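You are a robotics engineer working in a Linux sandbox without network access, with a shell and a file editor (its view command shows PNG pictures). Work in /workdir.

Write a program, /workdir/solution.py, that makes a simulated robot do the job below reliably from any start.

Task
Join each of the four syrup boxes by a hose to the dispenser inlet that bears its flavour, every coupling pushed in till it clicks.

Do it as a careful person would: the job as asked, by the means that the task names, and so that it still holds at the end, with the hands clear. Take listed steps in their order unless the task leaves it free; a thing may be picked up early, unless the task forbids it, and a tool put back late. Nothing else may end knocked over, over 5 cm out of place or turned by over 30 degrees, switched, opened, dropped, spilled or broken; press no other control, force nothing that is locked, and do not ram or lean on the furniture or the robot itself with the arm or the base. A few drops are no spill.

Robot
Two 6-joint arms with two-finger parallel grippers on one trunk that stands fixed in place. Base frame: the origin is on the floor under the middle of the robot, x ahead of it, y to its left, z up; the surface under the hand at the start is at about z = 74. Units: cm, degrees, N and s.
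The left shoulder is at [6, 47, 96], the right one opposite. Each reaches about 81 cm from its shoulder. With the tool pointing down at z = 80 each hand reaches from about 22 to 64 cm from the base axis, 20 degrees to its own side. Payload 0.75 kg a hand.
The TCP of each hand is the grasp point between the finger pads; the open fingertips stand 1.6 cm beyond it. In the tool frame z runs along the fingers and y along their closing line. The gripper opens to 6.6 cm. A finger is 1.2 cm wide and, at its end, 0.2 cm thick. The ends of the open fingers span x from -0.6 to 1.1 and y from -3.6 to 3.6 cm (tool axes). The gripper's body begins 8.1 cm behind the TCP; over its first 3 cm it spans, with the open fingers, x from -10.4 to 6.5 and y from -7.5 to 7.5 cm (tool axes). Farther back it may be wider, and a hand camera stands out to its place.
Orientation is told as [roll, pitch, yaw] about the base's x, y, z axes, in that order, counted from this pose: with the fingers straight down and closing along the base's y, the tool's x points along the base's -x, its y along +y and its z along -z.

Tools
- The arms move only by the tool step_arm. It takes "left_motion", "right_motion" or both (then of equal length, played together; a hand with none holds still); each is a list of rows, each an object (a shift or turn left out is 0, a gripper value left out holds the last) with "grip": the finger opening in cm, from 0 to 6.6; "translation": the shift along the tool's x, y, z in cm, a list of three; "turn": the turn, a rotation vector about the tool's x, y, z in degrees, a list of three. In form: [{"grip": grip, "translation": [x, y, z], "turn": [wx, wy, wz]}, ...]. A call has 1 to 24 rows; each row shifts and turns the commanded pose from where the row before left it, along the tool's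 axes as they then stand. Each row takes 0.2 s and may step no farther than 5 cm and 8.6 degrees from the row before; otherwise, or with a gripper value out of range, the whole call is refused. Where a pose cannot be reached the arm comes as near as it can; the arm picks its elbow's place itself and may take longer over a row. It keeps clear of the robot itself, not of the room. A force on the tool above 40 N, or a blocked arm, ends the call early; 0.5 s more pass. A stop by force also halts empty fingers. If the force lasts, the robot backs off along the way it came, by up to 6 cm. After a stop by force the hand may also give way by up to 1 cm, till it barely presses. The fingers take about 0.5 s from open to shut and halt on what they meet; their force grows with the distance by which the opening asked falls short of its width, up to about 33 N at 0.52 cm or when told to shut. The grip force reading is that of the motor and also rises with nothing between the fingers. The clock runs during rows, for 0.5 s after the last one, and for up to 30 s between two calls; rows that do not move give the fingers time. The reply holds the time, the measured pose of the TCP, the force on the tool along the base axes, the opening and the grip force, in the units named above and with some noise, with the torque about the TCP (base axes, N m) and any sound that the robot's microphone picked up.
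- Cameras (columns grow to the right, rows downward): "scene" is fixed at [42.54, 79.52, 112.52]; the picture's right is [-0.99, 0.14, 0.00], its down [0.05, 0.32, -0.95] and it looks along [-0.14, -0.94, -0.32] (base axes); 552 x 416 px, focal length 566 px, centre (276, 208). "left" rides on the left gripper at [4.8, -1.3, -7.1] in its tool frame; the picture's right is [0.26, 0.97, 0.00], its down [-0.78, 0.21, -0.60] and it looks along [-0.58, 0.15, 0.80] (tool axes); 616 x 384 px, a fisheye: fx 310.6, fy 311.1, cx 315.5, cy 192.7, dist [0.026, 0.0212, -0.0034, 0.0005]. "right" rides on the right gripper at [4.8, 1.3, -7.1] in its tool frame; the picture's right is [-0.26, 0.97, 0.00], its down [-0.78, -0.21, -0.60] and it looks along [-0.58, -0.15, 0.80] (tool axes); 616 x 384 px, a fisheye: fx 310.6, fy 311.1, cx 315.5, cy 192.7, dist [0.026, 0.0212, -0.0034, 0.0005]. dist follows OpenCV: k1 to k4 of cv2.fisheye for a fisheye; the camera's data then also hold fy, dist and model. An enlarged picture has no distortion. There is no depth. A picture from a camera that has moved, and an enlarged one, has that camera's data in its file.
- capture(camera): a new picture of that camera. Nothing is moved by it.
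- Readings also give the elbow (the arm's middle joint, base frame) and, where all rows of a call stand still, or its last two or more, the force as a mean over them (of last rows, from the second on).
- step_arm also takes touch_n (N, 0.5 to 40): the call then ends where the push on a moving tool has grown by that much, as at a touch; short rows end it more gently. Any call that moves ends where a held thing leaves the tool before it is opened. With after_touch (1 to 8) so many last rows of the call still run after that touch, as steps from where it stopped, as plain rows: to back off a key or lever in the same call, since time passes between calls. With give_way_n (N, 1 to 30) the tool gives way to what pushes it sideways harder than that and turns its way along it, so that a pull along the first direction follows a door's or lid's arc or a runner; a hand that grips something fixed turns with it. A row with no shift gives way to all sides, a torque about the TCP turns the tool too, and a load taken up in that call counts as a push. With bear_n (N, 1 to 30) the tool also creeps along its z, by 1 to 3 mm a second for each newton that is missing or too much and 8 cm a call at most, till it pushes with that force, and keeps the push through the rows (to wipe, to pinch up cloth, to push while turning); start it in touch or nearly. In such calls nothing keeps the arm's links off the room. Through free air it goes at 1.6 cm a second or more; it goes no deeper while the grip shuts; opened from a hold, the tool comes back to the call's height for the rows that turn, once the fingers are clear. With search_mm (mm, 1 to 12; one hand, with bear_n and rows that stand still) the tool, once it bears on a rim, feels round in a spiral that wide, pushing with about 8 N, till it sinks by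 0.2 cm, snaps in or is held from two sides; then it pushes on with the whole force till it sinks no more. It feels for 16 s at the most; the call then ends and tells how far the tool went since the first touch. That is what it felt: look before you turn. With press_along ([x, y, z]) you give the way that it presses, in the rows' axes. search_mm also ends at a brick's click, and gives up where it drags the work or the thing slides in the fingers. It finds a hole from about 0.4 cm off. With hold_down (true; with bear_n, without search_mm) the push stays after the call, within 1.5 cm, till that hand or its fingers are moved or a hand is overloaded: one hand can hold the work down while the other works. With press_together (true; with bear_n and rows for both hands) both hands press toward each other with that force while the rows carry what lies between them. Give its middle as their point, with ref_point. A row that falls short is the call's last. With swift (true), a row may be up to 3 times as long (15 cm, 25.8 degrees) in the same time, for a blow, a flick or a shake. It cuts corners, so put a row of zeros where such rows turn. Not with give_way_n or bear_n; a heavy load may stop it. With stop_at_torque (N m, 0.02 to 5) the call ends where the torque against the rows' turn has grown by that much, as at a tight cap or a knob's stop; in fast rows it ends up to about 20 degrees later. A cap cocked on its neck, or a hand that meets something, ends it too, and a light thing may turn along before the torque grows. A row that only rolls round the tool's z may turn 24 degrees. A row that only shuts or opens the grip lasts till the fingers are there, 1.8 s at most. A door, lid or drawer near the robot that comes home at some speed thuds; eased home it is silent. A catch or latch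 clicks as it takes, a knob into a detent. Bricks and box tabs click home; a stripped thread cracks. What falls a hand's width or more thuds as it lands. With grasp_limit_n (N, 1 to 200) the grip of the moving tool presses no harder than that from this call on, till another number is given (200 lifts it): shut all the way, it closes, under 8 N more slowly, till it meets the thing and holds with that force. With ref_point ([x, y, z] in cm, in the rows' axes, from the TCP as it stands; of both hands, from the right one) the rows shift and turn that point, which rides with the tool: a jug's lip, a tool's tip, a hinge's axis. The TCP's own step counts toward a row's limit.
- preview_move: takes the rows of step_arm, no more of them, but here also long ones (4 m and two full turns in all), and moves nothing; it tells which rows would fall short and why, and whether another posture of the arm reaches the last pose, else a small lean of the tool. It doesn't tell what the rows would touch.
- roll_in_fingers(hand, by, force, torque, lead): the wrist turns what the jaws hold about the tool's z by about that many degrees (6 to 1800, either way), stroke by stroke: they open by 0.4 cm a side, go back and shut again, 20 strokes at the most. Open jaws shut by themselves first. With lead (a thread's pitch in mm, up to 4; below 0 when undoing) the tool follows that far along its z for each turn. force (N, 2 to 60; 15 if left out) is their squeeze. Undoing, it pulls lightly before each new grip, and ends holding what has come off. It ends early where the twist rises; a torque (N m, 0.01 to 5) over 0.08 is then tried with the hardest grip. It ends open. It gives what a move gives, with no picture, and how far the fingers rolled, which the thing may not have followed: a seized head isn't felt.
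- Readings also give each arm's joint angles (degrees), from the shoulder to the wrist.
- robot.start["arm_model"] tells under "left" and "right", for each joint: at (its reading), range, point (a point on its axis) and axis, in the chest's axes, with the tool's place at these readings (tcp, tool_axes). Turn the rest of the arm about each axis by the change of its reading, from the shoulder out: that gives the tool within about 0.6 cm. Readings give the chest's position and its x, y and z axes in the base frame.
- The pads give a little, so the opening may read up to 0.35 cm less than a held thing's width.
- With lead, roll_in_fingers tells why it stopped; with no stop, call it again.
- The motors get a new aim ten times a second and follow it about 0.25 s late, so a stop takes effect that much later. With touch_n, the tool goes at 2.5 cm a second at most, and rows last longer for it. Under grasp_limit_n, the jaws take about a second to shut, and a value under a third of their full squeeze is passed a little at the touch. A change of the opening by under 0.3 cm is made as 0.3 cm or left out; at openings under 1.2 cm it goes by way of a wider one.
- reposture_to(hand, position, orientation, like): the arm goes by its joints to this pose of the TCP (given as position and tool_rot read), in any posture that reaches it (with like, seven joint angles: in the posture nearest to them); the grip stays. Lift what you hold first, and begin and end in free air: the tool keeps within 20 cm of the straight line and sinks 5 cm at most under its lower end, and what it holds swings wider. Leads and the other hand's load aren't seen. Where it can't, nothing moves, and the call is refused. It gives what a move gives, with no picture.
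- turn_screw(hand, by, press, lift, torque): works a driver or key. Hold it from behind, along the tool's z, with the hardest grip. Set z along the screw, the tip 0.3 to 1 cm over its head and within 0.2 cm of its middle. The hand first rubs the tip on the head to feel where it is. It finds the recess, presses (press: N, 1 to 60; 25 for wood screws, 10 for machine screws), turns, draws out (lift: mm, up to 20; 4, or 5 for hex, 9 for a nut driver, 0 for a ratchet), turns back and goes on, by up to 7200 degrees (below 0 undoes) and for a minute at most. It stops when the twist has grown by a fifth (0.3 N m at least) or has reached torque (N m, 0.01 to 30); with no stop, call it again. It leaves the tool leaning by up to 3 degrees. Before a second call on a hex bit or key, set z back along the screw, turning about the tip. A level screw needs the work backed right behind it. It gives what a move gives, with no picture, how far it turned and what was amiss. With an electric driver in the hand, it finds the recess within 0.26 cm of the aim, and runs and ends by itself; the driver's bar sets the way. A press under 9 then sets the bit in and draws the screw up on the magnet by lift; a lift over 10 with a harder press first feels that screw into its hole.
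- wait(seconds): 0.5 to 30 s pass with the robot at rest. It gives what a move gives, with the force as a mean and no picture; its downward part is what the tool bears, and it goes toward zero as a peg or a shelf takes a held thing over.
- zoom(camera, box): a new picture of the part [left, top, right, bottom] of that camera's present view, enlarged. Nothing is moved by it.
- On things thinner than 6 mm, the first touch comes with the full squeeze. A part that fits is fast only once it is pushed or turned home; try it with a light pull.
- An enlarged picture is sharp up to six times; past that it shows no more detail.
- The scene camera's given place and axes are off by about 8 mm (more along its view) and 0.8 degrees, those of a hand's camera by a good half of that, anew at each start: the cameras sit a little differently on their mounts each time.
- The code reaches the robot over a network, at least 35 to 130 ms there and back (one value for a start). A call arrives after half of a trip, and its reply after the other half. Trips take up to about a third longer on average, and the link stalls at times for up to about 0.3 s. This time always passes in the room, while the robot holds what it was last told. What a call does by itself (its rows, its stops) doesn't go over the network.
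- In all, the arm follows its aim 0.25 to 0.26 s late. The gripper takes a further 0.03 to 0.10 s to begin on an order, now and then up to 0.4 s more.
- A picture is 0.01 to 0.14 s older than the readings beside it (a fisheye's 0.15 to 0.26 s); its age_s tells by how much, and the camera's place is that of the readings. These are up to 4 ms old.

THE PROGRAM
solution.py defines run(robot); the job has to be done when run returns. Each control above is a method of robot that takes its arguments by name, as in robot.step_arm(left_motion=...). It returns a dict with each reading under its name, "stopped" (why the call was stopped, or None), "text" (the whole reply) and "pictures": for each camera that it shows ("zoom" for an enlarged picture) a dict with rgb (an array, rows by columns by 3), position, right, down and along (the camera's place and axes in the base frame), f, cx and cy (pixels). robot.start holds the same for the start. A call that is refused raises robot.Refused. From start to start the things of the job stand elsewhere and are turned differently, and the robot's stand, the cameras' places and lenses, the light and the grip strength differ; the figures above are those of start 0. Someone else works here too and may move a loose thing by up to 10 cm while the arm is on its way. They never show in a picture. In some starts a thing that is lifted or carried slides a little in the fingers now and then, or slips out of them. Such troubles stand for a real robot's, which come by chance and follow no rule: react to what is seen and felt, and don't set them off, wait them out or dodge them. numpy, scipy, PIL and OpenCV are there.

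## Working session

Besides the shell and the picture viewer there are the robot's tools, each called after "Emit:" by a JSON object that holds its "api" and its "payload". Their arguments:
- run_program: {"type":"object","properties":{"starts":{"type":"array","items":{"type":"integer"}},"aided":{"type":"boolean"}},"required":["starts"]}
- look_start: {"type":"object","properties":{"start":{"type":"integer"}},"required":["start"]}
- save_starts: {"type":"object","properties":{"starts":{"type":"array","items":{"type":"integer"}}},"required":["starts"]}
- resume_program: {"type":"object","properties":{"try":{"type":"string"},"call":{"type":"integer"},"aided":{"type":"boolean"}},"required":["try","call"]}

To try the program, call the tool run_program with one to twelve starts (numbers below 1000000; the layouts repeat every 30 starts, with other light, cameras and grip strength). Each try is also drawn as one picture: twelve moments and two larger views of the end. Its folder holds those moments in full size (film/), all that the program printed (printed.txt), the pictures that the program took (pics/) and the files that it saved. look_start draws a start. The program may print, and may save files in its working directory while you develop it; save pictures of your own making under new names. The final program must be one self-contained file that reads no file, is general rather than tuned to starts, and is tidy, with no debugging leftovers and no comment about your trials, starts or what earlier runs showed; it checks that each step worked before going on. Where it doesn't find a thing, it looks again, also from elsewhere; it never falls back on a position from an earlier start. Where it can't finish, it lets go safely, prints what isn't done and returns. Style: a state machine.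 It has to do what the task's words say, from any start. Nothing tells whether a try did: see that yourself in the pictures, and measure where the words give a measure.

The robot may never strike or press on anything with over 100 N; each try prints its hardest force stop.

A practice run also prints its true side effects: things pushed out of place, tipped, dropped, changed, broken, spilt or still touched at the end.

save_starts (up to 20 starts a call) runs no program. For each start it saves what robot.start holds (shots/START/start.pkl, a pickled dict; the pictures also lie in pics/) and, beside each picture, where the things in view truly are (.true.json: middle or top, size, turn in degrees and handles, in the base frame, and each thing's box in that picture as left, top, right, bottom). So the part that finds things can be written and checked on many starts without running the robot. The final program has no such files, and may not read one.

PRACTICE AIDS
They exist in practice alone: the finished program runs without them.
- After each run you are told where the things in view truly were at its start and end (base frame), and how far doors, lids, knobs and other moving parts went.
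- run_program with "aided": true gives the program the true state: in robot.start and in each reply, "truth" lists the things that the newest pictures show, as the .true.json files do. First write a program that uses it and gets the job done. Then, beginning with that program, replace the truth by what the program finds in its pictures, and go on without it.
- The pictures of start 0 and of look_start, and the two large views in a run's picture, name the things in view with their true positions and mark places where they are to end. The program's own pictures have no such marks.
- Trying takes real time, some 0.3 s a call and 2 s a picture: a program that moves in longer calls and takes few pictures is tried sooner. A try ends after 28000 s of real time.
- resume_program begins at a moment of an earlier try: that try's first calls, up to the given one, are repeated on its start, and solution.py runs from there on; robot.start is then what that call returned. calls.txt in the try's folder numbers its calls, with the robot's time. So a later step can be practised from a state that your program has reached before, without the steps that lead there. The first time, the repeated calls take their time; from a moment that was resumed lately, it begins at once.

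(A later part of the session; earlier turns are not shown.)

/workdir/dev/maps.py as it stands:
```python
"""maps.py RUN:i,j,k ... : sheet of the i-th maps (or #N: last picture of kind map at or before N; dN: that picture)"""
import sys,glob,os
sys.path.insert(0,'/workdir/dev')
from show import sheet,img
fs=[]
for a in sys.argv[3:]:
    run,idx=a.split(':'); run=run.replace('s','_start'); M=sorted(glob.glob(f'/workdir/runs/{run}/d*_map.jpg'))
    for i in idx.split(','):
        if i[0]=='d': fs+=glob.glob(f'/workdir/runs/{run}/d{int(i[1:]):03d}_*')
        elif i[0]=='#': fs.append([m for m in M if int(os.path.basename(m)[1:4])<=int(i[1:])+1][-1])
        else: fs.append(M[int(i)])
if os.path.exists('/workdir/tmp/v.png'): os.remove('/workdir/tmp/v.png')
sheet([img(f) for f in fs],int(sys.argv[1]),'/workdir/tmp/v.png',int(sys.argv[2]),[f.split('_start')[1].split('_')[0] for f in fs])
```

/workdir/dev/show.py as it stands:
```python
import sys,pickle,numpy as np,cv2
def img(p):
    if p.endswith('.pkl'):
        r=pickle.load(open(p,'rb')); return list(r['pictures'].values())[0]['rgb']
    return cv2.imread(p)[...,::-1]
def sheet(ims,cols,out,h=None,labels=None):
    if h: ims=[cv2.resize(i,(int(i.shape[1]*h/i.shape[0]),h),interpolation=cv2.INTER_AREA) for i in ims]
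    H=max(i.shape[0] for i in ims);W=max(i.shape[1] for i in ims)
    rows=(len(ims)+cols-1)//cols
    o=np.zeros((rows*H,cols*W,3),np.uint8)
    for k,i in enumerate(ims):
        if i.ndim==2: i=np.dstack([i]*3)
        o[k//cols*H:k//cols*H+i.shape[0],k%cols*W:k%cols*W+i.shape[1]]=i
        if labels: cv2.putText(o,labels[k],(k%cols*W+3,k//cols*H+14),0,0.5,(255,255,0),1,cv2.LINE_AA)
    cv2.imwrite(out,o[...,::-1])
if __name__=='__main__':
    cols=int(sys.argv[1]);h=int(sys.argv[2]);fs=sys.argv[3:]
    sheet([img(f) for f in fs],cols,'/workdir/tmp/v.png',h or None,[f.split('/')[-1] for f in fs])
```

Emit:
{"api": "run_program", "payload": {"starts": [0,4,10,12,1,2]}}

```text
start 0: the program ran to its end; ended at 1193 s after 937 calls; force stops 0; side effects: none; picture: runs/044_start0/film.png
truly, at the start (base frame, cm): syrup hose middle [36.1, 21.2, 74.5]; hose coupling middle [31.9, 5.6, 74.9], turned 175.0 degrees; hose coupling middle [38.3, 5.2, 74.9], turned 173.0 degrees; syrup hose middle [46.3, 24.6, 74.5]; hose coupling middle [43.7, 8.7, 74.9], turned -179.0 degrees; hose coupling middle [50.1, 8.9, 74.9], turned 179.0 degrees; syrup hose middle [41.1, -32.2, 74.5]; hose coupling middle [33.7, -17.9, 74.9], turned -165.0 degrees; hose coupling middle [39.8, -16.1, 74.9], turned -166.0 degrees; syrup hose middle [50.7, -34.6, 74.5]; hose coupling middle [45.0, -19.5, 74.9], turned -171.0 degrees; hose coupling middle [51.3, -18.4, 74.9], turned -173.0 degrees; drip mat middle [45.8, -4.6, 74.2], turned -91.0 degrees; mint syrup box middle [66.0, -24.5, 79.7], turned -89.0 degrees; grape syrup box middle [67.9, 15.0, 79.7], turned -90.0 degrees; peach syrup box middle [67.0, -40.4, 79.7], turned -98.0 degrees
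truly, at the end (base frame, cm): syrup hose middle [40.7, 13.3, 76.4]; hose coupling middle [54.9, -2.5, 78.2], turned -91.0 degrees; hose coupling middle [53.7, 29.2, 78.2], turned 123.0 degrees; syrup hose middle [40.1, 3.4, 75.7]; hose coupling middle [54.8, -7.5, 78.2], turned -110.0 degrees; hose coupling middle [54.8, 15.0, 78.2], turned 127.0 degrees; syrup hose middle [39.7, -10.6, 76.0]; hose coupling middle [54.8, 2.5, 78.2], turned 26.0 degrees; hose coupling middle [53.1, -24.6, 78.2], turned 87.0 degrees; syrup hose middle [40.0, -25.0, 76.3]; hose coupling middle [54.8, -12.5, 78.2], turned 101.0 degrees; hose coupling middle [54.2, -38.7, 78.2], turned 80.0 degrees; peach syrup box middle [67.0, -40.4, 79.7], turned -98.0 degrees
rounds 18 setbacks 2 plugged 8

start 4: the program ran to its end; ended at 887 s after 651 calls; force stops 0; side effects: none; picture: runs/044_start4/film.png
truly, at the start (base frame, cm): syrup hose middle [37.0, 37.4, 74.7]; hose coupling middle [27.8, 24.1, 74.9], turned 156.0 degrees; hose coupling middle [33.7, 21.6, 74.9], turned 159.0 degrees; syrup hose middle [42.8, 32.5, 74.7]; hose coupling middle [42.3, 16.0, 74.9], turned 7.0 degrees; hose coupling middle [49.8, 18.0, 74.9], turned 13.0 degrees; syrup hose middle [27.2, -15.2, 74.5]; hose coupling middle [26.3, 0.9, 74.9], turned 171.0 degrees; hose coupling middle [32.7, 0.0, 74.9], turned 170.0 degrees; syrup hose middle [38.0, -20.6, 74.5]; hose coupling middle [38.0, -4.4, 74.9], turned 168.0 degrees; hose coupling middle [44.2, -5.7, 74.9], turned 167.0 degrees; grape syrup box middle [60.7, 29.6, 79.7], turned -91.0 degrees; lemon syrup box middle [62.9, 43.5, 79.7], turned -90.0 degrees; drip mat middle [39.5, 9.8, 74.2], turned -91.0 degrees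; syrup dispenser middle [62.9, 10.0, 89.0], turned -90.0 degrees
truly, at the end (base frame, cm): syrup hose middle [25.1, 35.3, 66.7]; hose coupling middle [42.0, 27.1, 78.1], turned -89.0 degrees; syrup hose middle [39.2, 51.6, 74.6]; hose coupling middle [37.2, 33.0, 75.2], turned -174.0 degrees; hose coupling middle [20.1, 49.8, 73.8], turned 21.0 degrees; syrup hose middle [34.5, -36.7, 74.5]; hose coupling middle [32.3, -20.2, 74.9], turned 175.0 degrees; hose coupling middle [41.6, -22.0, 74.9], turned 168.0 degrees; syrup hose middle [33.0, 7.8, 76.3]; hose coupling middle [49.9, 17.5, 78.2], turned 13.0 degrees; hose coupling middle [45.2, -6.0, 78.2], turned 72.0 degrees; grape syrup box middle [55.1, 28.3, 79.7], turned -84.0 degrees; lemon syrup box middle [62.9, 43.5, 79.7], turned -90.0 degrees; peach syrup box middle [62.4, -25.6, 79.7], turned -97.0 degrees; drip mat middle [39.4, 9.8, 74.2], turned -91.0 degrees
rounds 100 setbacks 10 plugged 3
Not done: no coupling has clicked into the lemon box.
Not done: no coupling has clicked into the lemon inlet.
Not done: no coupling has clicked into the grape inlet.
Not done: no coupling has clicked into the peach box.
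Not done: no coupling has clicked into the peach inlet.

start 10: the program ran to its end; ended at 1330 s after 1002 calls; force stops 0; side effects: none; picture: runs/044_start10/film.png
truly, at the start (base frame, cm): syrup hose middle [23.5, 16.7, 74.5]; hose coupling middle [21.3, 0.8, 74.9], turned -178.0 degrees; hose coupling middle [27.6, 1.1, 74.9], turned -180.0 degrees; syrup hose middle [37.2, 19.4, 74.5]; hose coupling middle [34.0, 3.6, 74.9], turned 179.0 degrees; hose coupling middle [40.4, 3.6, 74.9], turned 177.0 degrees; syrup hose middle [25.1, -42.8, 74.7]; hose coupling middle [22.8, -26.5, 74.9], turned -2.0 degrees; hose coupling middle [29.4, -27.7, 74.9], turned -1.0 degrees; syrup hose middle [32.8, -36.8, 74.7]; hose coupling middle [33.5, -21.0, 74.9], turned -18.0 degrees; hose coupling middle [39.9, -21.9, 74.9], turned 164.0 degrees; drip mat middle [35.6, -10.0, 74.2], turned -91.0 degrees; mint syrup box middle [57.9, -30.0, 79.7], turned -90.0 degrees; grape syrup box middle [56.7, 10.2, 79.7], turned -91.0 degrees; syrup dispenser middle [57.9, -10.0, 89.0], turned -90.0 degrees
truly, at the end (base frame, cm): syrup hose middle [29.6, -1.1, 75.8]; hose coupling middle [44.8, -12.5, 78.2], turned 93.0 degrees; hose coupling middle [43.9, 10.8, 78.2], turned -96.0 degrees; syrup hose middle [30.0, 7.5, 76.5]; hose coupling middle [44.9, -7.4, 78.2], turned 89.0 degrees; hose coupling middle [42.5, 23.6, 78.2], turned 93.0 degrees; syrup hose middle [30.4, -30.6, 76.2]; hose coupling middle [45.0, -17.5, 78.2], turned -89.0 degrees; hose coupling middle [44.9, -43.5, 78.2], turned -89.0 degrees; syrup hose middle [30.7, -16.4, 76.0]; hose coupling middle [44.9, -2.5, 78.2], turned 55.0 degrees; hose coupling middle [44.9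, -30.0, 78.2], turned 82.0 degrees; peach syrup box middle [57.9, -43.5, 79.7], turned -90.0 degrees; mint syrup box middle [57.9, -30.0, 79.7], turned -90.0 degrees; lemon syrup box middle [55.6, 23.7, 79.7], turned -90.0 degrees; drip mat middle [35.6, -10.2, 74.2], turned -89.0 degrees
rounds 22 setbacks 4 plugged 8

start 12: the program ran to its end; ended at 1568 s after 1188 calls; force stops 0; side effects: none; picture: runs/044_start12/film.png
truly, at the start (base frame, cm): syrup hose middle [33.2, 24.8, 74.5]; hose coupling middle [32.4, 8.7, 74.9], turned -173.0 degrees; hose coupling middle [38.7, 9.7, 74.9], turned -175.0 degrees; syrup hose middle [48.1, 27.7, 74.5]; hose coupling middle [46.3, 11.7, 74.9], turned -176.0 degrees; hose coupling middle [52.7, 12.2, 74.9], turned -178.0 degrees; syrup hose middle [37.1, -29.6, 74.5]; hose coupling middle [31.8, -14.3, 74.9], turned -174.0 degrees; hose coupling middle [38.0, -13.5, 74.9], turned 160.0 degrees; syrup hose middle [43.9, -32.4, 74.8]; hose coupling middle [45.4, -16.5, 74.9], turned 167.0 degrees; hose coupling middle [48.7, -17.3, 74.9], turned 173.0 degrees; drip mat middle [44.4, -0.5, 74.2], turned -85.0 degrees; grape syrup box middle [67.5, 19.4, 79.7], turned -94.0 degrees; mint syrup box middle [66.6, -19.5, 79.7], turned -92.0 degrees; lemon syrup box middle [63.9, 33.4, 79.7], turned -89.0 degrees
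truly, at the end (base frame, cm): syrup hose middle [39.2, 16.9, 76.5]; hose coupling middle [54.9, 2.5, 78.2], turned -91.0 degrees; hose coupling middle [51.0, 33.1, 78.2], turned 96.0 degrees; syrup hose middle [40.0, 8.3, 76.0]; hose coupling middle [54.8, -2.5, 78.2], turned 92.0 degrees; hose coupling middle [54.4, 20.3, 78.2], turned 91.0 degrees; syrup hose middle [40.0, -20.1, 76.4]; hose coupling middle [54.8, -7.5, 78.2], turned 91.0 degrees; hose coupling middle [54.1, -33.8, 78.2], turned 46.0 degrees; syrup hose middle [46.2, -4.9, 76.6]; hose coupling middle [54.8, 7.5, 78.2], turned -19.0 degrees; hose coupling middle [53.5, -19.0, 78.2], turned 84.0 degrees; lemon syrup box middle [63.9, 33.4, 79.7], turned -89.0 degrees
rounds 28 setbacks 9 plugged 8

start 1: the program ran to its end; ended at 964 s after 737 calls; force stops 0; side effects: none; picture: runs/044_start1/film.png
truly, at the start (base frame, cm): syrup hose middle [29.7, 13.8, 74.5]; hose coupling middle [27.5, -2.1, 74.9], turned -178.0 degrees; hose coupling middle [33.9, -1.7, 74.9], turned -180.0 degrees; syrup hose middle [46.6, 16.6, 74.5]; hose coupling middle [39.8, 2.3, 74.9], turned 161.0 degrees; hose coupling middle [45.9, 0.3, 74.9], turned 161.0 degrees; syrup hose middle [29.7, -43.0, 74.8]; hose coupling middle [27.9, -26.8, 74.9], turned -3.0 degrees; hose coupling middle [33.9, -27.7, 74.9], turned -14.0 degrees; syrup hose middle [38.3, -37.1, 74.5]; hose coupling middle [40.9, -20.9, 74.9], turned 164.0 degrees; hose coupling middle [47.0, -23.9, 74.9], turned 160.0 degrees; drip mat middle [40.5, -11.5, 74.2], turned -89.0 degrees; grape syrup box middle [62.9, 9.0, 79.7], turned -90.0 degrees; syrup dispenser middle [62.9, -10.0, 89.0], turned -90.0 degrees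; mint syrup box middle [61.9, -29.8, 79.7], turned -93.0 degrees
truly, at the end (base frame, cm): syrup hose middle [35.9, 8.0, 76.4]; hose coupling middle [49.9, -7.5, 78.2], turned -92.0 degrees; hose coupling middle [49.3, 24.3, 78.2], turned -85.0 degrees; syrup hose middle [35.0, -2.5, 75.9]; hose coupling middle [49.9, -12.5, 78.2], turned 94.0 degrees; hose coupling middle [49.8, 9.0, 78.2], turned 92.0 degrees; syrup hose middle [35.4, -30.6, 76.2]; hose coupling middle [50.0, -17.5, 78.2], turned -89.0 degrees; hose coupling middle [49.9, -43.5, 78.2], turned -88.0 degrees; syrup hose middle [35.1, -15.2, 76.1]; hose coupling middle [50.0, -2.5, 78.2], turned 89.0 degrees; hose coupling middle [48.9, -29.2, 78.2], turned 84.0 degrees; peach syrup box middle [63.0, -43.5, 79.7], turned -90.0 degrees; mint syrup box middle [61.9, -29.8, 79.7], turned -93.0 degrees; drip mat middle [40.5, -11.5, 74.2], turned -89.0 degrees; lemon syrup box middle [62.2, 25.7, 79.7], turned -84.0 degrees
rounds 14 setbacks 0 plugged 8

start 2: the program ran to its end; ended at 630 s after 413 calls; force stops 0; side effects: sl hose1 a on the floor; picture: runs/044_start2/film.png
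truly, at the start (base frame, cm): syrup hose middle [22.4, 23.3, 73.7]; hose coupling middle [24.6, 8.3, 75.1], turned -5.0 degrees; hose coupling middle [27.5, 8.3, 74.9], turned 22.0 degrees; syrup hose middle [41.8, 23.3, 74.5]; hose coupling middle [40.3, 7.4, 74.9], turned 5.0 degrees; hose coupling middle [44.4, 7.7, 74.9], turned -177.0 degrees; syrup hose middle [27.9, -35.7, 74.5]; hose coupling middle [28.0, -19.9, 74.9], turned -14.0 degrees; hose coupling middle [32.0, -20.3, 74.9], turned 177.0 degrees; syrup hose middle [45.3, -29.3, 74.5]; hose coupling middle [39.0, -14.3, 74.9], turned -166.0 degrees; hose coupling middle [44.0, -13.5, 74.9], turned -163.0 degrees; drip mat middle [38.3, -4.4, 74.2], turned -94.0 degrees; mint syrup box middle [61.4, -23.5, 79.7], turned -90.0 degrees; peach syrup box middle [61.9, -42.1, 79.7], turned -103.0 degrees; grape syrup box middle [62.1, 15.2, 79.7], turned -90.0 degrees
truly, at the end (base frame, cm): syrup hose middle [22.6, 16.1, 2.8]; hose coupling middle [3.9, 16.1, 5.5], turned 92.0 degrees; syrup hose middle [34.1, 3.8, 76.2]; hose coupling middle [49.0, -7.3, 78.2], turned 86.0 degrees; hose coupling middle [49.1, 15.3, 78.2], turned 94.0 degrees; syrup hose middle [27.9, -35.7, 74.5]; hose coupling middle [28.0, -19.9, 74.9], turned -14.0 degrees; hose coupling middle [32.0, -20.3, 74.9], turned 177.0 degrees; syrup hose middle [45.3, -29.3, 74.5]; hose coupling middle [39.0, -14.3, 74.9], turned -166.0 degrees; hose coupling middle [44.0, -13.5, 74.9], turned -163.0 degrees; peach syrup box middle [61.9, -42.1, 79.7], turned -103.0 degrees; lemon syrup box middle [61.9, 29.3, 79.7], turned -91.0 degrees; mint syrup box middle [61.4, -23.5, 79.7], turned -90.0 degrees
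rounds 100 setbacks 10 plugged 1
Not done: no coupling has clicked into the lemon box.
Not done: no coupling has clicked into the lemon inlet.
Not done: no coupling has clicked into the grape inlet.
Not done: no coupling has clicked into the mint box.
Not done: no coupling has clicked into the mint inlet.
Not done: no coupling has clicked into the peach box.
Not done: no coupling has clicked into the peach inlet.
```

```bash
cd /workdir; python3 dev/sum.py 044; ls runs/044_start2/*map.jpg runs/044_start4/*map.jpg; python3 dev/maps.py 4 380 044s4:0,1,2,3,4,5,6,7
```

```text
== 044_start0
 | gb m10 L OK | m27 L TUG#22 | gi m5 L TUG#27 | gi m4 L TUG#32 !!pick fingers do not hold what they should #36 | gi m6 L TUG#37 !!pick fingers do not hold what they should #41 | gi m1 L TUG#42 | gi m30 R OK | mb m9 R OK | m25 R TUG#85 | mi m22 R OK | lb m8 L OK(13,16) | li m29 L shift | li m44 R p2.9 OK | pb m9 R OK | pi m28 R TUG#183 | pi m41 R OK || PAIRS [] #211
== 044_start1
 | gb m9 L OK | m24 L TUG#26 | gi m23 L TUG#31 | gi m33 R OK | mb m10 R p3.9 OK | m24 R TUG#79 | mi m28 R OK | lb m7 L OK | li m18 R shift p3.3b | li m42 R OK | pb m9 R OK(14,16) | pi m20 R p3.9 OK || PAIRS [] #194
== 044_start10
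 | gb m11 L !!pick stopped in row 6 (left hand): held thin #7 | gb m11 L OK | m18 L TUG#29 | gi m23 R shift | gi m46 R OK | mb m10 R OK | m19 R TUG#77 | mi m31 R shift | mi m57 R !!go_to_coupling coupling does not lie open wh #91 | mi m52 R TUG#92 | mi m36 R p2.9 !!pick stopped in row 5 (right hand): held thi #101 | mi m38 R OK(16,14) | lb m8 L p2.9 OK | li m14 L OK | m12 R TUG#182 | pb m8 R OK | pi m19 R TUG#206 | pi m29 R !!go_to_coupling coupling does not lie open wh #215 | pi m30 R TUG#216 | pi m15 R OK || PAIRS [] #242
== 044_start12
 | mb m10 R OK | m18 R TUG#25 | mi m21 R shift p4.1 | mi m28 L shift p3.3b | mi m8 L shift | mi m9 L OK | gb m11 L OK | m28 L TUG#90 | gi m22 L TUG#95 !!m2 choose it not clear which coupling ends hose #100 | gi m0 R shift ? p4.1 !!go_to_coupling coupling does not lie open wh #105 | gi m1 L TUG#106 ? | gi m1 L TUG#111 | gi m10 R !!go_to_coupling coupling does not lie open wh #120 | gi m1 L TUG#121 | gi m1 L TUG#126 !!pick fingers do not hold what they should #130 | gi m1 L TUG#131 !!pick fingers do not hold what they should #135 | gi m1 R !!go_to_coupling coupling does not lie open wh #140 | gi m0 R TUG#141 !!pick fingers do not hold what they should #145 | gi m1 R p2.9 !!pick coupling does not lie open where it was #151 | gi m2 L TUG#152 !!draw_free stopped in row 2 (left hand): held #156 | gi m3 R p2.9 OK | pb m8 R OK | pi m14 R OK | lb m8 L OK | li m17 L OK || PAIRS [] #269
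== 044_start2
 | gb m10 L OK | gi m12 R !!insert stopped in row 6 (right hand): held t #40 | gi m0 R shift p4.1 !!go_to_coupling coupling does not lie open wh #45 | gi m2 R TUG#46 !!pick fingers do not hold what they should #50 !!m0 choose it not clear which coupling ends hose #51 | gi m3 R TUG#52 !!pick fingers do not hold what they should #56 | gi m1 R TUG#57 ? !!draw_free fingers do not hold what they shou #61 | gi m2 R shift ? !!go_to_coupling coupling does not lie open wh #66 | gi m3 R TUG#67 !!draw_free hose caught #71 | gi m9 R TUG#72 !!pick fingers do not hold what they should #76 | gi m4 R TUG#77 !!draw_free fingers do not hold what they shou #81 || PAIRS [] #85
== 044_start4
 | mb m11 R OK | m18 R TUG#28 | mi m6 R TUG#33 | mi m5 L OK | gb m0 L OK | gi m8 L shift p4.1 | gi m8 L shift | gi m6 L TUG#93 | m1 L TUG#98 ? | gi m7 L TUG#103 !!gi m19 choose no coupling can grasped #108 !!gi m10 choose no coupling can grasped #109 !!gi m17 choose no coupling can grasped #110 !!gi m21 choose no coupling can grasped #111 !!gi m21 choose no coupling can grasped #112 !!gi m21 choose no coupling can grasped #113 !!gi m7 choose no coupling can grasped #114 !!gi m22 choose no coupling can grasped #115 !!gi m20 choose no coupling can grasped #116 !!gi m11 choose no coupling can grasped #117 || PAIRS [] #121
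runs/044_start2/d004_map.jpg
runs/044_start2/d023_map.jpg
runs/044_start2/d042_map.jpg
runs/044_start2/d047_map.jpg
runs/044_start2/d053_map.jpg
runs/044_start2/d058_map.jpg
runs/044_start2/d063_map.jpg
runs/044_start2/d068_map.jpg
runs/044_start2/d073_map.jpg
runs/044_start2/d078_map.jpg
runs/044_start2/d083_map.jpg
runs/044_start2/d085_map.jpg
runs/044_start4/d004_map.jpg
runs/044_start4/d029_map.jpg
runs/044_start4/d034_map.jpg
runs/044_start4/d039_map.jpg
runs/044_start4/d061_map.jpg
runs/044_start4/d083_map.jpg
runs/044_start4/d088_map.jpg
runs/044_start4/d094_map.jpg
runs/044_start4/d099_map.jpg
runs/044_start4/d104_map.jpg
runs/044_start4/d119_map.jpg
runs/044_start4/d121_map.jpg
```

View /workdir/tmp/v.png

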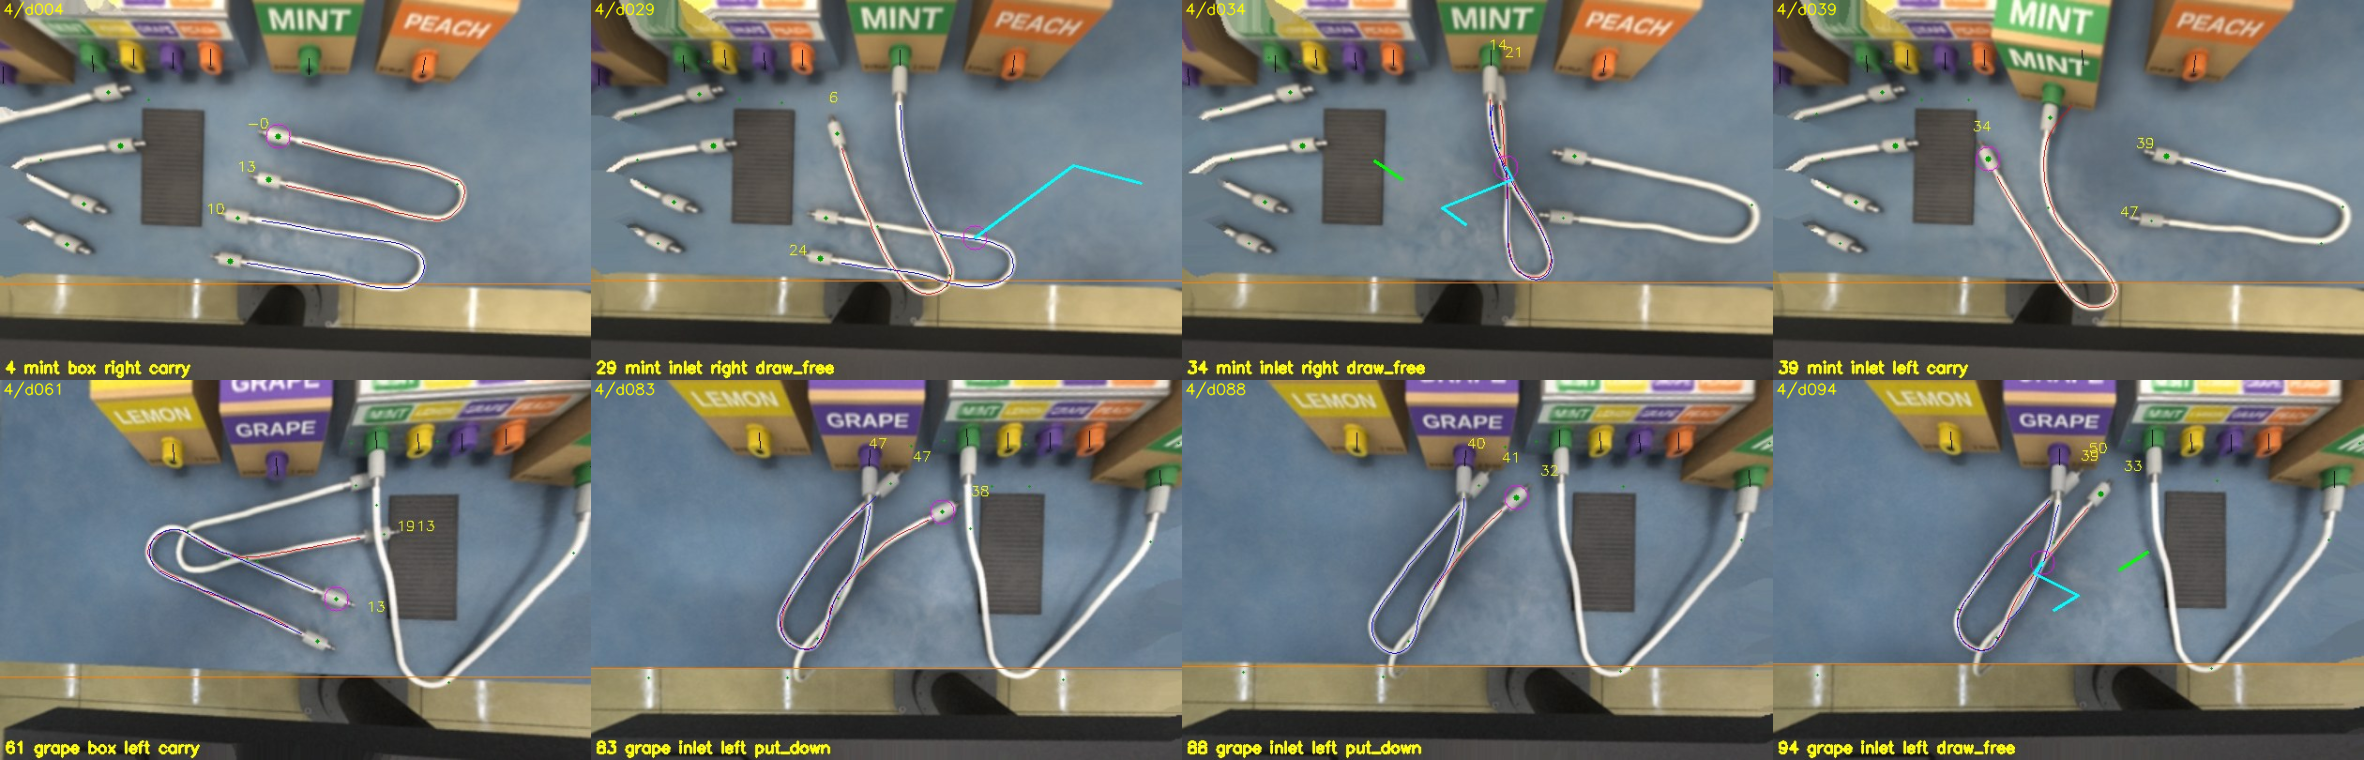

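```bash
cd /workdir; python3 dev/maps.py 4 330 044s2:0,1,2,3 044s0:0,1,2,3,4,5,6,7; cp tmp/v.png tmp/v1.png; python3 dev/maps.py 5 300 044s12:0,1,2,3,4,5,6,7,8,9,10,11,12,16,20
```

```text
(no output)
```

View /workdir/tmp/v1.png

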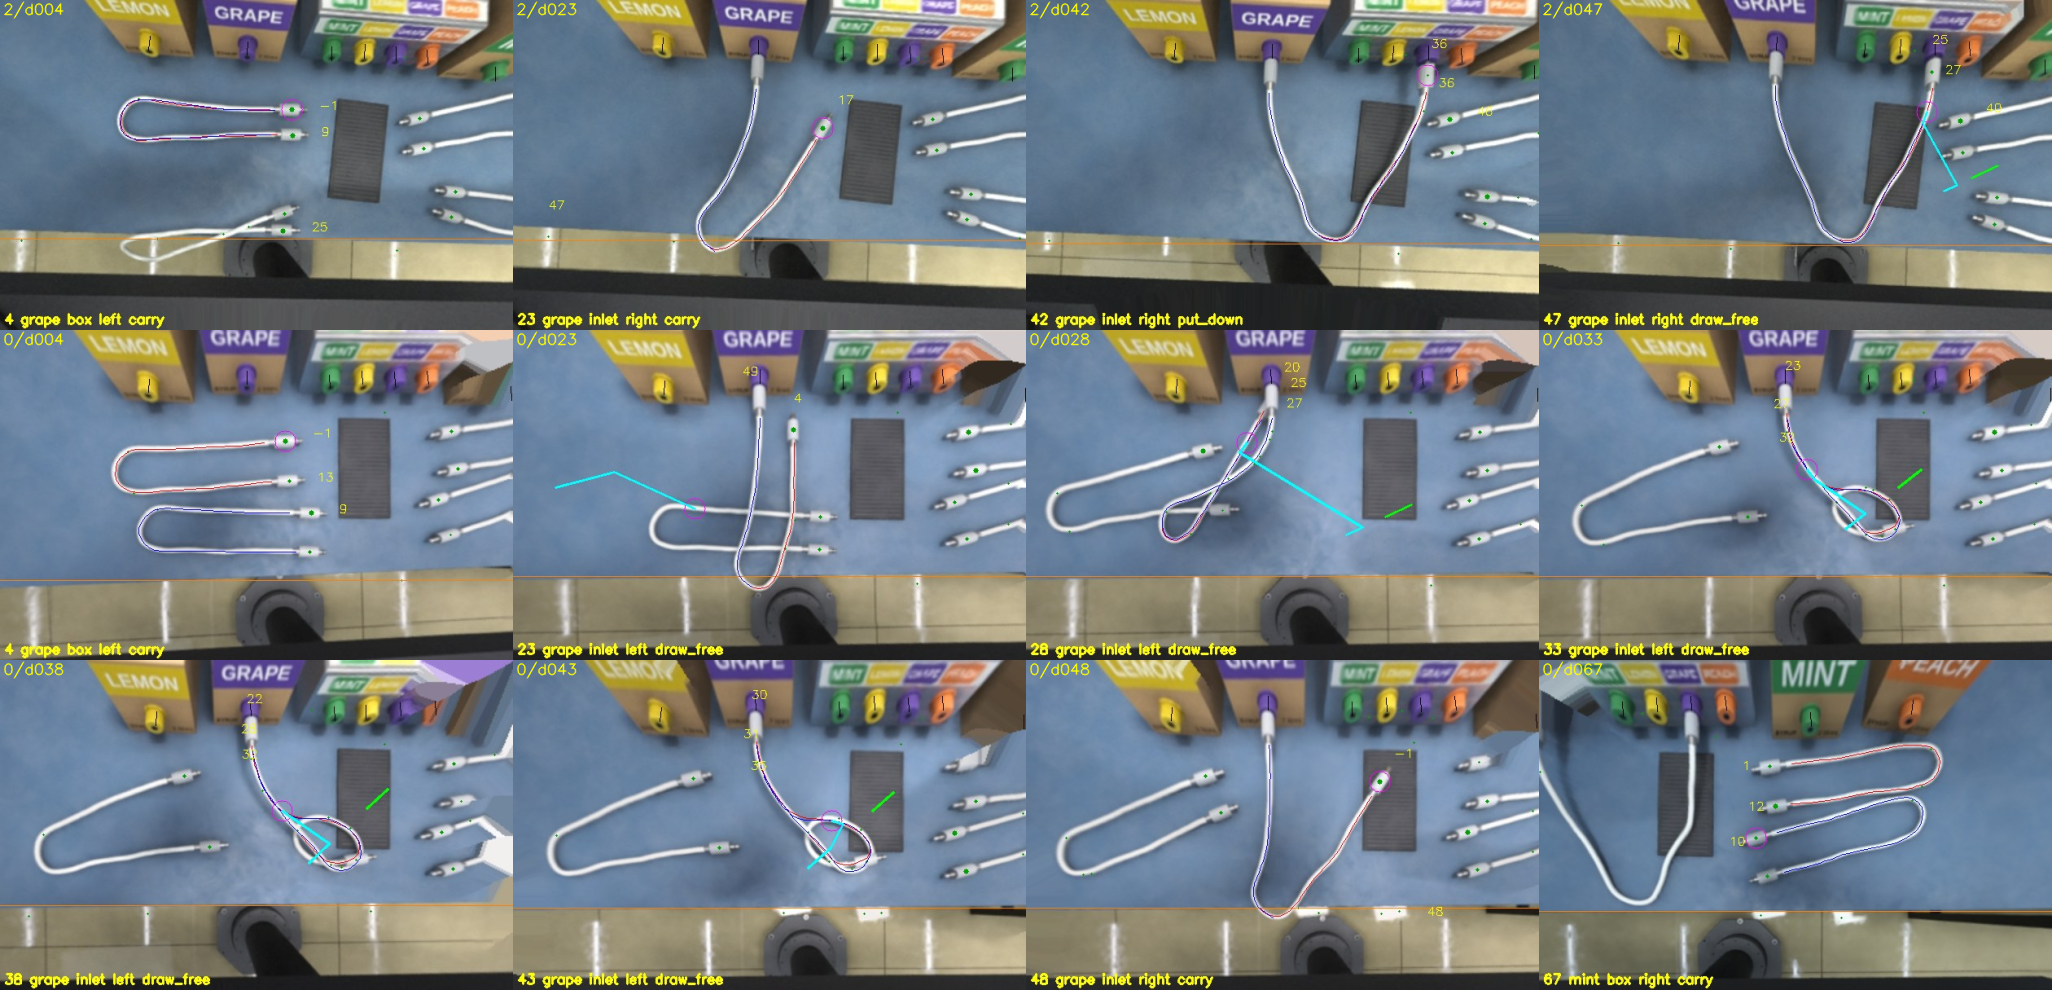

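View /workdir/tmp/v.png

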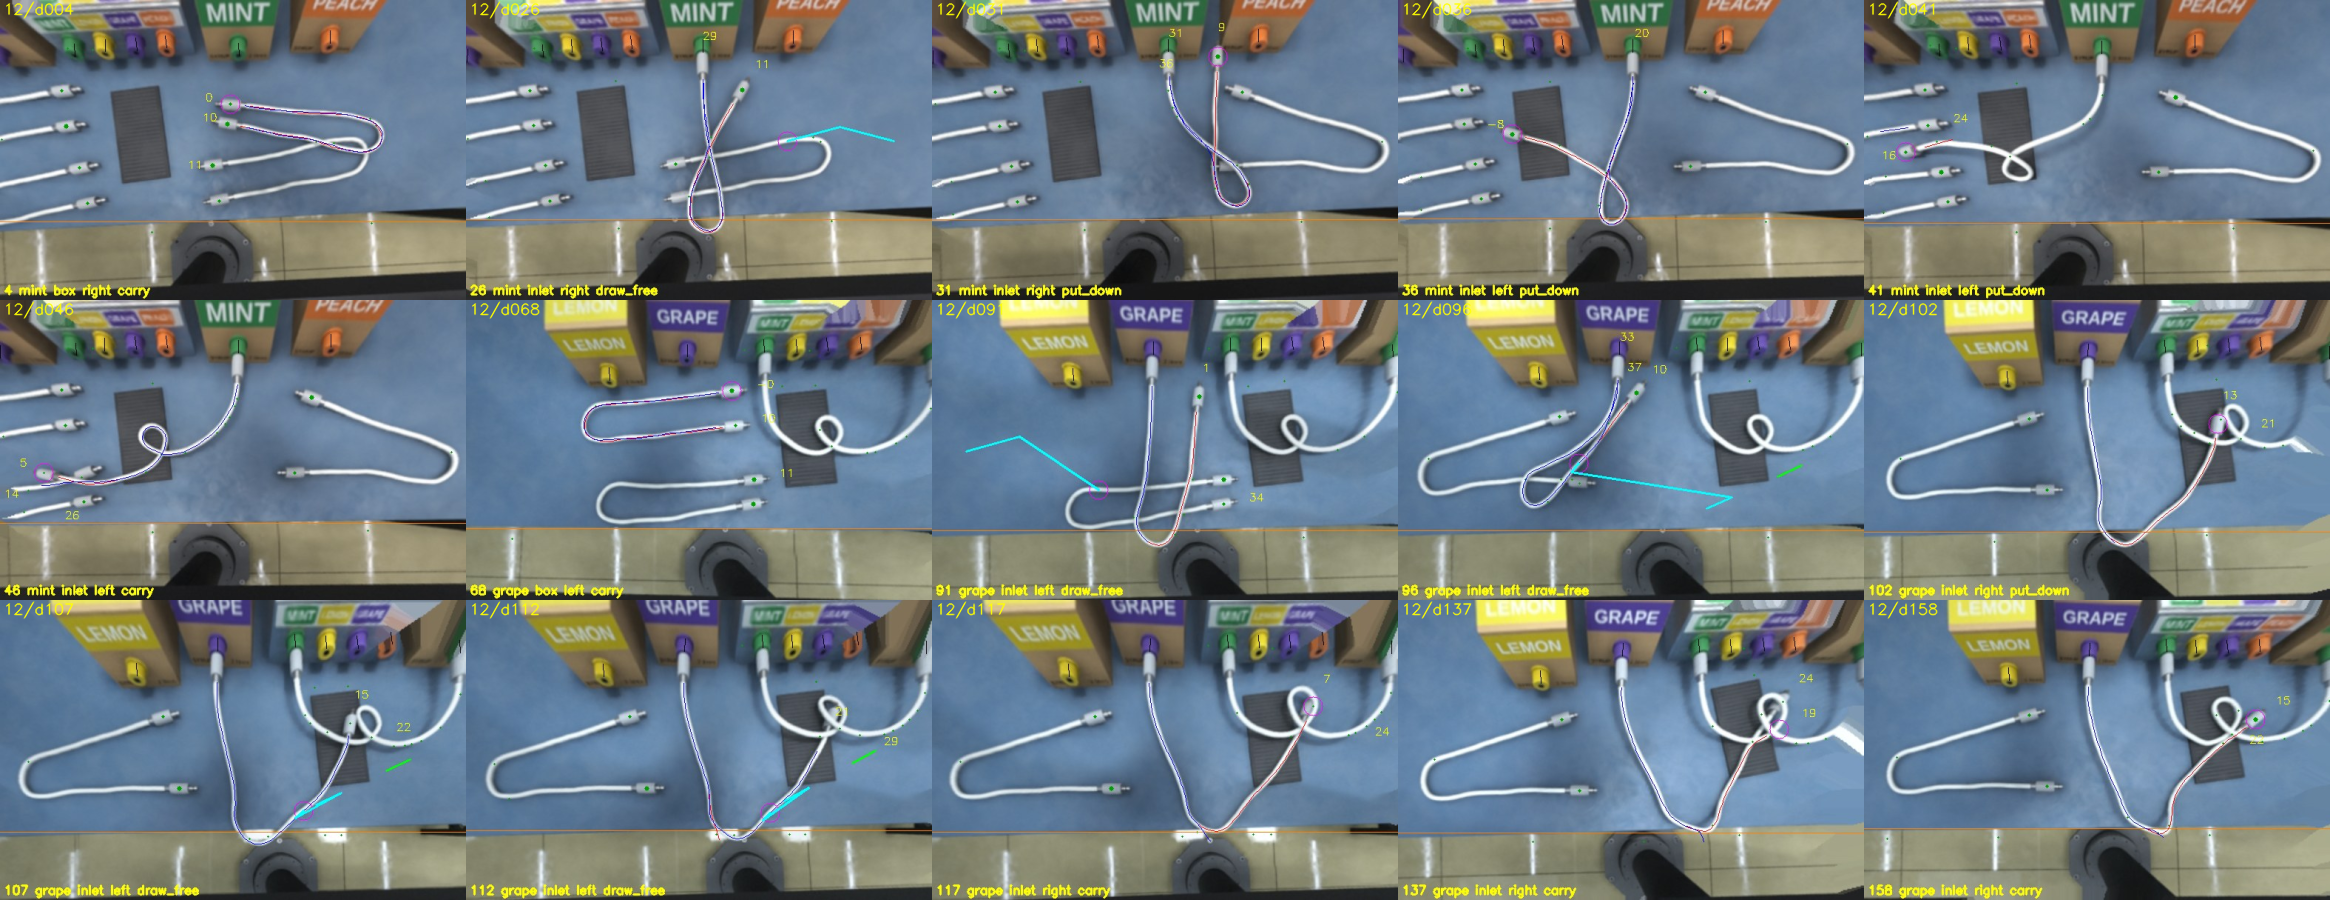

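```bash
cd /workdir; ls runs | sed 's/_start.*//' | uniq -c | tail -12; python3 dev/sum.py 039; python3 dev/sum.py 038
```

```text
      1 033
      1 034
      1 035
      1 036
     12 037
      6 038
      6 039
      1 040
      1 041
      1 042
     10 043
      6 044
== 039_start0
 | gb m0 L OK | gi m7 L shift | gi m28 R OK | lb m4 L TUG#47 !!lb m- choose no coupling seen #52 | lb m3 L TUG#53 !!look sockets are not in sight #58 !!look sockets are not in sight #59 !!look sockets are not in sight #60 !!look sockets are not in sight #61 !!look sockets are not in sight #62 !!look sockets are not in sight #63 !!look sockets are not in sight #64 || PAIRS ['leb lo', 'lo lo'] #67
== 039_start10
 | gb m6 L OK | gi m17 R OK | lb m0 R shift !!go_to_coupling coupling does not lie open wh #48 | lb m5 L TUG#49 | lb m16 L TUG#54 | lb m5 L !!pick stopped in row 6 (left hand): held thin #63 | lb m5 L p3.9 OK | li m4 L TUG#83 !!pick pose out of reach #87 | li m0 L TUG#88 | li m23 R p3.9 !!go_to_coupling coupling does not lie open wh #97 | li m26 R TUG#98 | li m25 R OK | mb m4 R OK | mi m15 R OK | pb m1 R TUG#160 !!pick fingers do not hold what they should #164 | pb m10 R TUG#165 | pb m4 R OK | pi m5 R p2.9 OK || PAIRS ['grb gri', 'leb lei', 'mib mii', 'peb pei'] #215
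== 039_start12
 | mb m2 R OK | mi m20 R TUG#22 | mi m16 R shift | mi m29 L !!go_to_coupling coupling does not lie open wh #36 | mi m29 R TUG#37 | mi m24 R shift | mi m32 L OK | pb m3 R TUG#67 | pb m4 R OK | pi m20 R !!go_to_coupling coupling does not lie open wh #96 | pi m21 R TUG#97 | pi m32 R OK(15,14) | gb m2 L OK | gi m9 L shift | gi m25 L shift | gi m24 L shift | gi m21 L shift !!m1 choose it not clear which coupling ends hose #173 | gi m2 R shift ? WRONG#174 !!go_to_coupling coupling does not lie open wh #178 | gi m2 L TUG#179 ? | gi m12 L shift | gi m3 R p3.9 WRONG#189 !!go_to_coupling coupling does not lie open wh #193 | gi m7 R TUG#194 | gi m8 L TUG#199 !!go_to_coupling hose does not lie where it wa #202 | gi m9 L TUG#203 | gi m11 L TUG#208 | gi m10 L TUG#213 !!pick fingers do not hold what they should #217 || PAIRS ['grb lo', 'lo lo', 'mib mii', 'peb pei'] #221
== 039_start16
 | mb m2 R OK | mi m11 R TUG#22 | mi m17 R TUG#27 !!go_to_coupling hoses no longer lie as they d #29 | mi m15 R TUG#30 | mi m16 R TUG#35 | mi m16 R TUG#40 | mi m17 R TUG#45 | mi m16 R TUG#50 | mi m16 R TUG#55 | mi m16 R TUG#60 | mi m14 L TUG#65 | mi m16 R TUG#70 | mi m12 R TUG#75 | mi m14 R TUG#80 | mi m14 L TUG#85 | mi m13 R TUG#90 | mi m14 R TUG#95 | mi m15 R TUG#100 | mi m15 R TUG#105 | mi m13 R TUG#110 | mi m13 R TUG#115 | mi m15 R TUG#120 | mi m13 R TUG#125 | mi m14 R TUG#130 | mi m13 R TUG#135 | mi m13 R TUG#140 | mi m14 R TUG#145 !!release pose out of reach #149 || PAIRS ['lo lo', 'lo mib'] #153
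== 039_start21
 | gb m1 L OK | gi m11 L shift | gi m32 L shift | gi m44 R OK(13,12) | lb m5 L TUG#71 | lb m4 L OK | li m18 L TUG#95 | li m1 L TUG#100 | li m19 R TUG#105 !!look stopped in row 4 (right hand): force on #109 !!look stopped in row 2 (right hand): force on #109 !!release stopped in row 5 (right hand): force #109 !!look stopped in row 3 (right hand): force on #109 !!look stopped in row 2 (right hand): force on #109 !!look stopped in row 2 (right hand): force on #109 !!look stopped in row 2 (right hand): force on #109 !!look stopped in row 2 (right hand): force on #109 !!finish stopped in row 3 (right hand): force  #109
== 039_start4
 | mb m2 R OK | mi m9 L OK | pb m3 R TUG#43 | pb m5 R OK | pi m19 R OK | gb m2 L OK !!m2 choose it not clear which coupling ends hose #117 | gi m1 L shift ? | gi m0 L TUG#123 ? | gi m2 L TUG#128 | gi m9 L WRONG#133 !!go_to_coupling coupling does not lie open wh #137 | gi m3 L TUG#138 | gi m2 L OK | lb m4 L TUG#165 !!pick fingers do not hold what they should #169 | lb m4 L TUG#170 !!pick fingers do not hold what they should #174 | lb m4 L TUG#175 !!pick fingers do not hold what they should #179 | lb m3 L OK | li m14 L OK || PAIRS ['grb gri', 'leb lei', 'mib mii', 'peb pei'] #225
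== 038_start12
 | pb m5 R OK | lb m9 L OK || PAIRS ['leb lo', 'lo lo', 'lo peb'] #63
== 038_start16
 | pb m8 R OK | lb m9 L OK || PAIRS ['leb lo', 'lo lo', 'lo peb'] #66
== 038_start20
 | pb m10 R OK | lb m5 L OK || PAIRS ['leb lo', 'lo lo', 'lo peb'] #57
== 038_start23
 | pb m8 R OK(16,14) | lb m10 L OK || PAIRS ['leb lo', 'lo lo', 'lo peb'] #80
== 038_start3
 | pb m10 R OK | lb m5 L OK || PAIRS ['lo lo', 'lo peb'] #60
== 038_start4
 | pb m10 R OK | lb m11 L OK || PAIRS ['leb lo', 'lo lo', 'lo peb'] #66
```

```bash
cd /workdir; python3 dev/maps.py 5 300 039s0:0,1,2,3,4 039s10:0,1,2,3,4 039s4:0,1,2,3,4 039s21:0,1,2,3,4,5; python3 dev/sum.py 043
```

```text
== 043_start0
 | gb m8 L OK | gi m19 L shift | gi m45 R p2.9 OK | mb m8 R OK | mi m21 R OK | lb m7 L TUG#85 | lb m7 L OK | li m29 L shift | li m25 R OK | pb m10 R TUG#136 | pb m7 R OK | pi m19 R TUG#162 | pi m16 R TUG#167 !!draw_free hose caught #171 | pi m2 R !!pick finger has come down on something #177 | pi m0 R TUG#178 !!pick finger has come down on something #182 | pi m2 R p2.9 !!carry stopped in row 9 (right hand): force o #187 !!put_down stopped in row 4 (right hand): forc #187 | pi m14 R !!go_to_coupling hoses no longer lie as they d #190 | pi m2 R p3.9 !!go_to_coupling hoses no longer lie as they d #193 | pi m10 R p2.9 !!go_to_coupling hoses no longer lie as they d #196 || PAIRS [] #200
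== 043_start10
 | gb m8 L OK | gi m10 L TUG#22 | gi m16 L TUG#27 | gi m17 L TUG#32 | gi m12 L TUG#37 | gi m16 L TUG#42 !!m2 choose it not clear which coupling ends hose #47 | gi m1 R shift ? | gi m4 L TUG#53 | gi m1 L shift ? | gi m3 L TUG#63 | gi m3 L TUG#68 | gi m3 L TUG#73 | gi m2 L TUG#78 | gi m2 R !!pick finger has come down on something #87 | gi m5 R p2.9 OK | mb m11 R OK | mi m17 R OK | lb m17 R shift p4.1 !!go_to_coupling coupling does not lie open wh #149 | lb m10 R shift !!go_to_coupling coupling does not lie open wh #154 | lb m1 L shift p4.1b !!go_to_coupling coupling does not lie open wh #159 | lb m2 L p3.9 !!go_to_coupling coupling does not lie open wh #164 | lb m16 R shift !!go_to_coupling coupling does not lie open wh #169 | lb m1 R shift p4.1 !!go_to_coupling coupling does not lie open wh #174 || PAIRS [] #178
== 043_start12
 | mb m10 R OK | mi m24 R shift | mi m45 L OK | gb m9 L OK | gi m18 L shift | gi m39 R OK | pb m7 R TUG#89 !!pick fingers do not hold what they should #93 | pb m7 R TUG#94 !!pick fingers do not hold what they should #98 | pb m4 R TUG#99 !!pick fingers do not hold what they should #103 | pb m8 R p2.9 !!pick coupling does not lie open where it was #109 | pb m7 R OK | pi m17 R p2.9 !!carry coupling cannot plugged in as it lies  #136 | pi m50 R OK | lb m9 L TUG#158 !!pick fingers do not hold what they should #162 | lb m9 L TUG#163 !!pick fingers do not hold what they should #167 | lb m8 L TUG#168 !!pick fingers do not hold what they should #172 || PAIRS [] #176
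== 043_start14
 | mb m12 R OK | mi m4 R shift | mi m32 L OK | gb m10 L p3.9 OK | gi m10 L OK | pb m9 R TUG#88 | pb m9 R !!go_to_coupling coupling does not lie open wh #97 | pb m8 R OK | pi m25 R OK | lb m2 L TUG#136 !!pick fingers do not hold what they should #140 | lb m1 L TUG#141 | lb m6 L !!insert coupling does not click #207 | lb m8 L OK | li m33 L OK || PAIRS [] #251
== 043_start16
 | mb m11 R OK !!m4 choose it not clear which coupling ends hose #22 | mi m4 R shift | mi m32 L OK | gb m10 L p3.9 OK !!m4 choose it not clear which coupling ends hose #71 | gi m4 L TUG#72 ? | gi m16 L OK | pb m8 R TUG#99 | pb m8 R OK | pi m28 R OK | lb m8 L TUG#143 | lb m6 L OK | li m20 L TUG#166 | li m29 L p3.9 !!pick finger has come down on something #175 | li m31 L !!pick finger has come down on something #180 | li m31 L p3.9 OK || PAIRS [] #204
== 043_start20
 | mb m8 R OK | mi m29 R shift | mi m50 L OK | gb m11 L OK | gi m9 L OK | pb m8 R TUG#94 !!pick fingers do not hold what they should #98 | pb m8 R TUG#99 !!pick fingers do not hold what they should #103 | pb m8 R TUG#104 !!pick fingers do not hold what they should #108 | pb m8 R OK | pi m20 R OK | lb m12 L OK | li m2 L TUG#168 !!pick fingers do not hold what they should #172 | li m3 L TUG#173 !!pick fingers do not hold what they should #177 | li m1 L !!pick finger has come down on something #182 | li m2 L TUG#183 | li m14 L TUG#188 | li m14 L OK || PAIRS [] #219
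== 043_start3
 | gb m8 L OK | gi m21 L shift | gi m40 R shift | gi m11 R OK(15,16) | mb m0 R OK | mi m19 R !!carry coupling cannot plugged in as it lies  #90 | mi m30 L OK | lb m0 L shift !!go_to_coupling hoses no longer lie as they d #112 | lb m0 L !!go_to_coupling coupling does not lie open wh #117 | lb m5 L TUG#118 !!pick fingers do not hold what they should #122 | lb m3 L TUG#123 !!pick fingers do not hold what they should #127 | lb m8 L p2.9 !!go_to_coupling coupling does not lie open wh #132 | lb m1 L p3.9 !!go_to_coupling coupling does not lie open wh #137 | lb m3 L TUG#138 !!pick fingers do not hold what they should #142 || PAIRS [] #146
== 043_start4
 | mb m6 R OK | mi m20 R TUG#24 | mi m23 R TUG#29 !!pick fingers do not hold what they should #33 | mi m20 R TUG#34 | mi m20 R TUG#39 !!go_to_coupling hose does not lie where it wa #42 | mi m23 R TUG#43 !!pick fingers do not hold what they should #47 | mi m23 R TUG#48 !!pick fingers do not hold what they should #52 | mi m23 R TUG#53 !!pick fingers do not hold what they should #57 | mi m21 R TUG#58 | mi m19 R TUG#63 !!draw_free hose caught #67 | mi m23 R TUG#68 !!go_to_coupling hose does not lie where it wa #71 | mi m20 R TUG#72 | mi m20 R TUG#77 !!pick fingers do not hold what they should #81 || PAIRS [] #85
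== 043_start6
 | gb m8 L OK | gi m15 R OK | mb m7 R OK | mi m4 R !!insert socket lost from sight #75 | mi m19 R !!insert socket lost from sight #86 | mi m22 L OK | lb m8 L TUG#106 | lb m9 L OK | li m22 L OK | pb m10 R TUG#151 !!pick fingers do not hold what they should #155 | pb m10 R TUG#156 | pb m8 R OK | pi m19 R TUG#180 | pi m25 R p3.9 !!pick coupling does not lie open where it was #190 | pi m25 R TUG#191 | pi m23 R p3.9 OK || PAIRS [] #219
== 043_start9
 | mb m7 R OK !!m4 choose it not clear which coupling ends hose #22 | mi m3 R shift ? | mi m14 L OK | gb m8 L OK | gi m16 L OK | pb m8 R TUG#95 !!pick fingers do not hold what they should #99 | pb m8 R TUG#100 !!pick fingers do not hold what they should #104 | pb m8 R TUG#105 | pb m8 R OK | pi m20 R OK | lb m8 L TUG#147 | lb m8 L OK | li m30 L p3.9 OK || PAIRS [] #199
```

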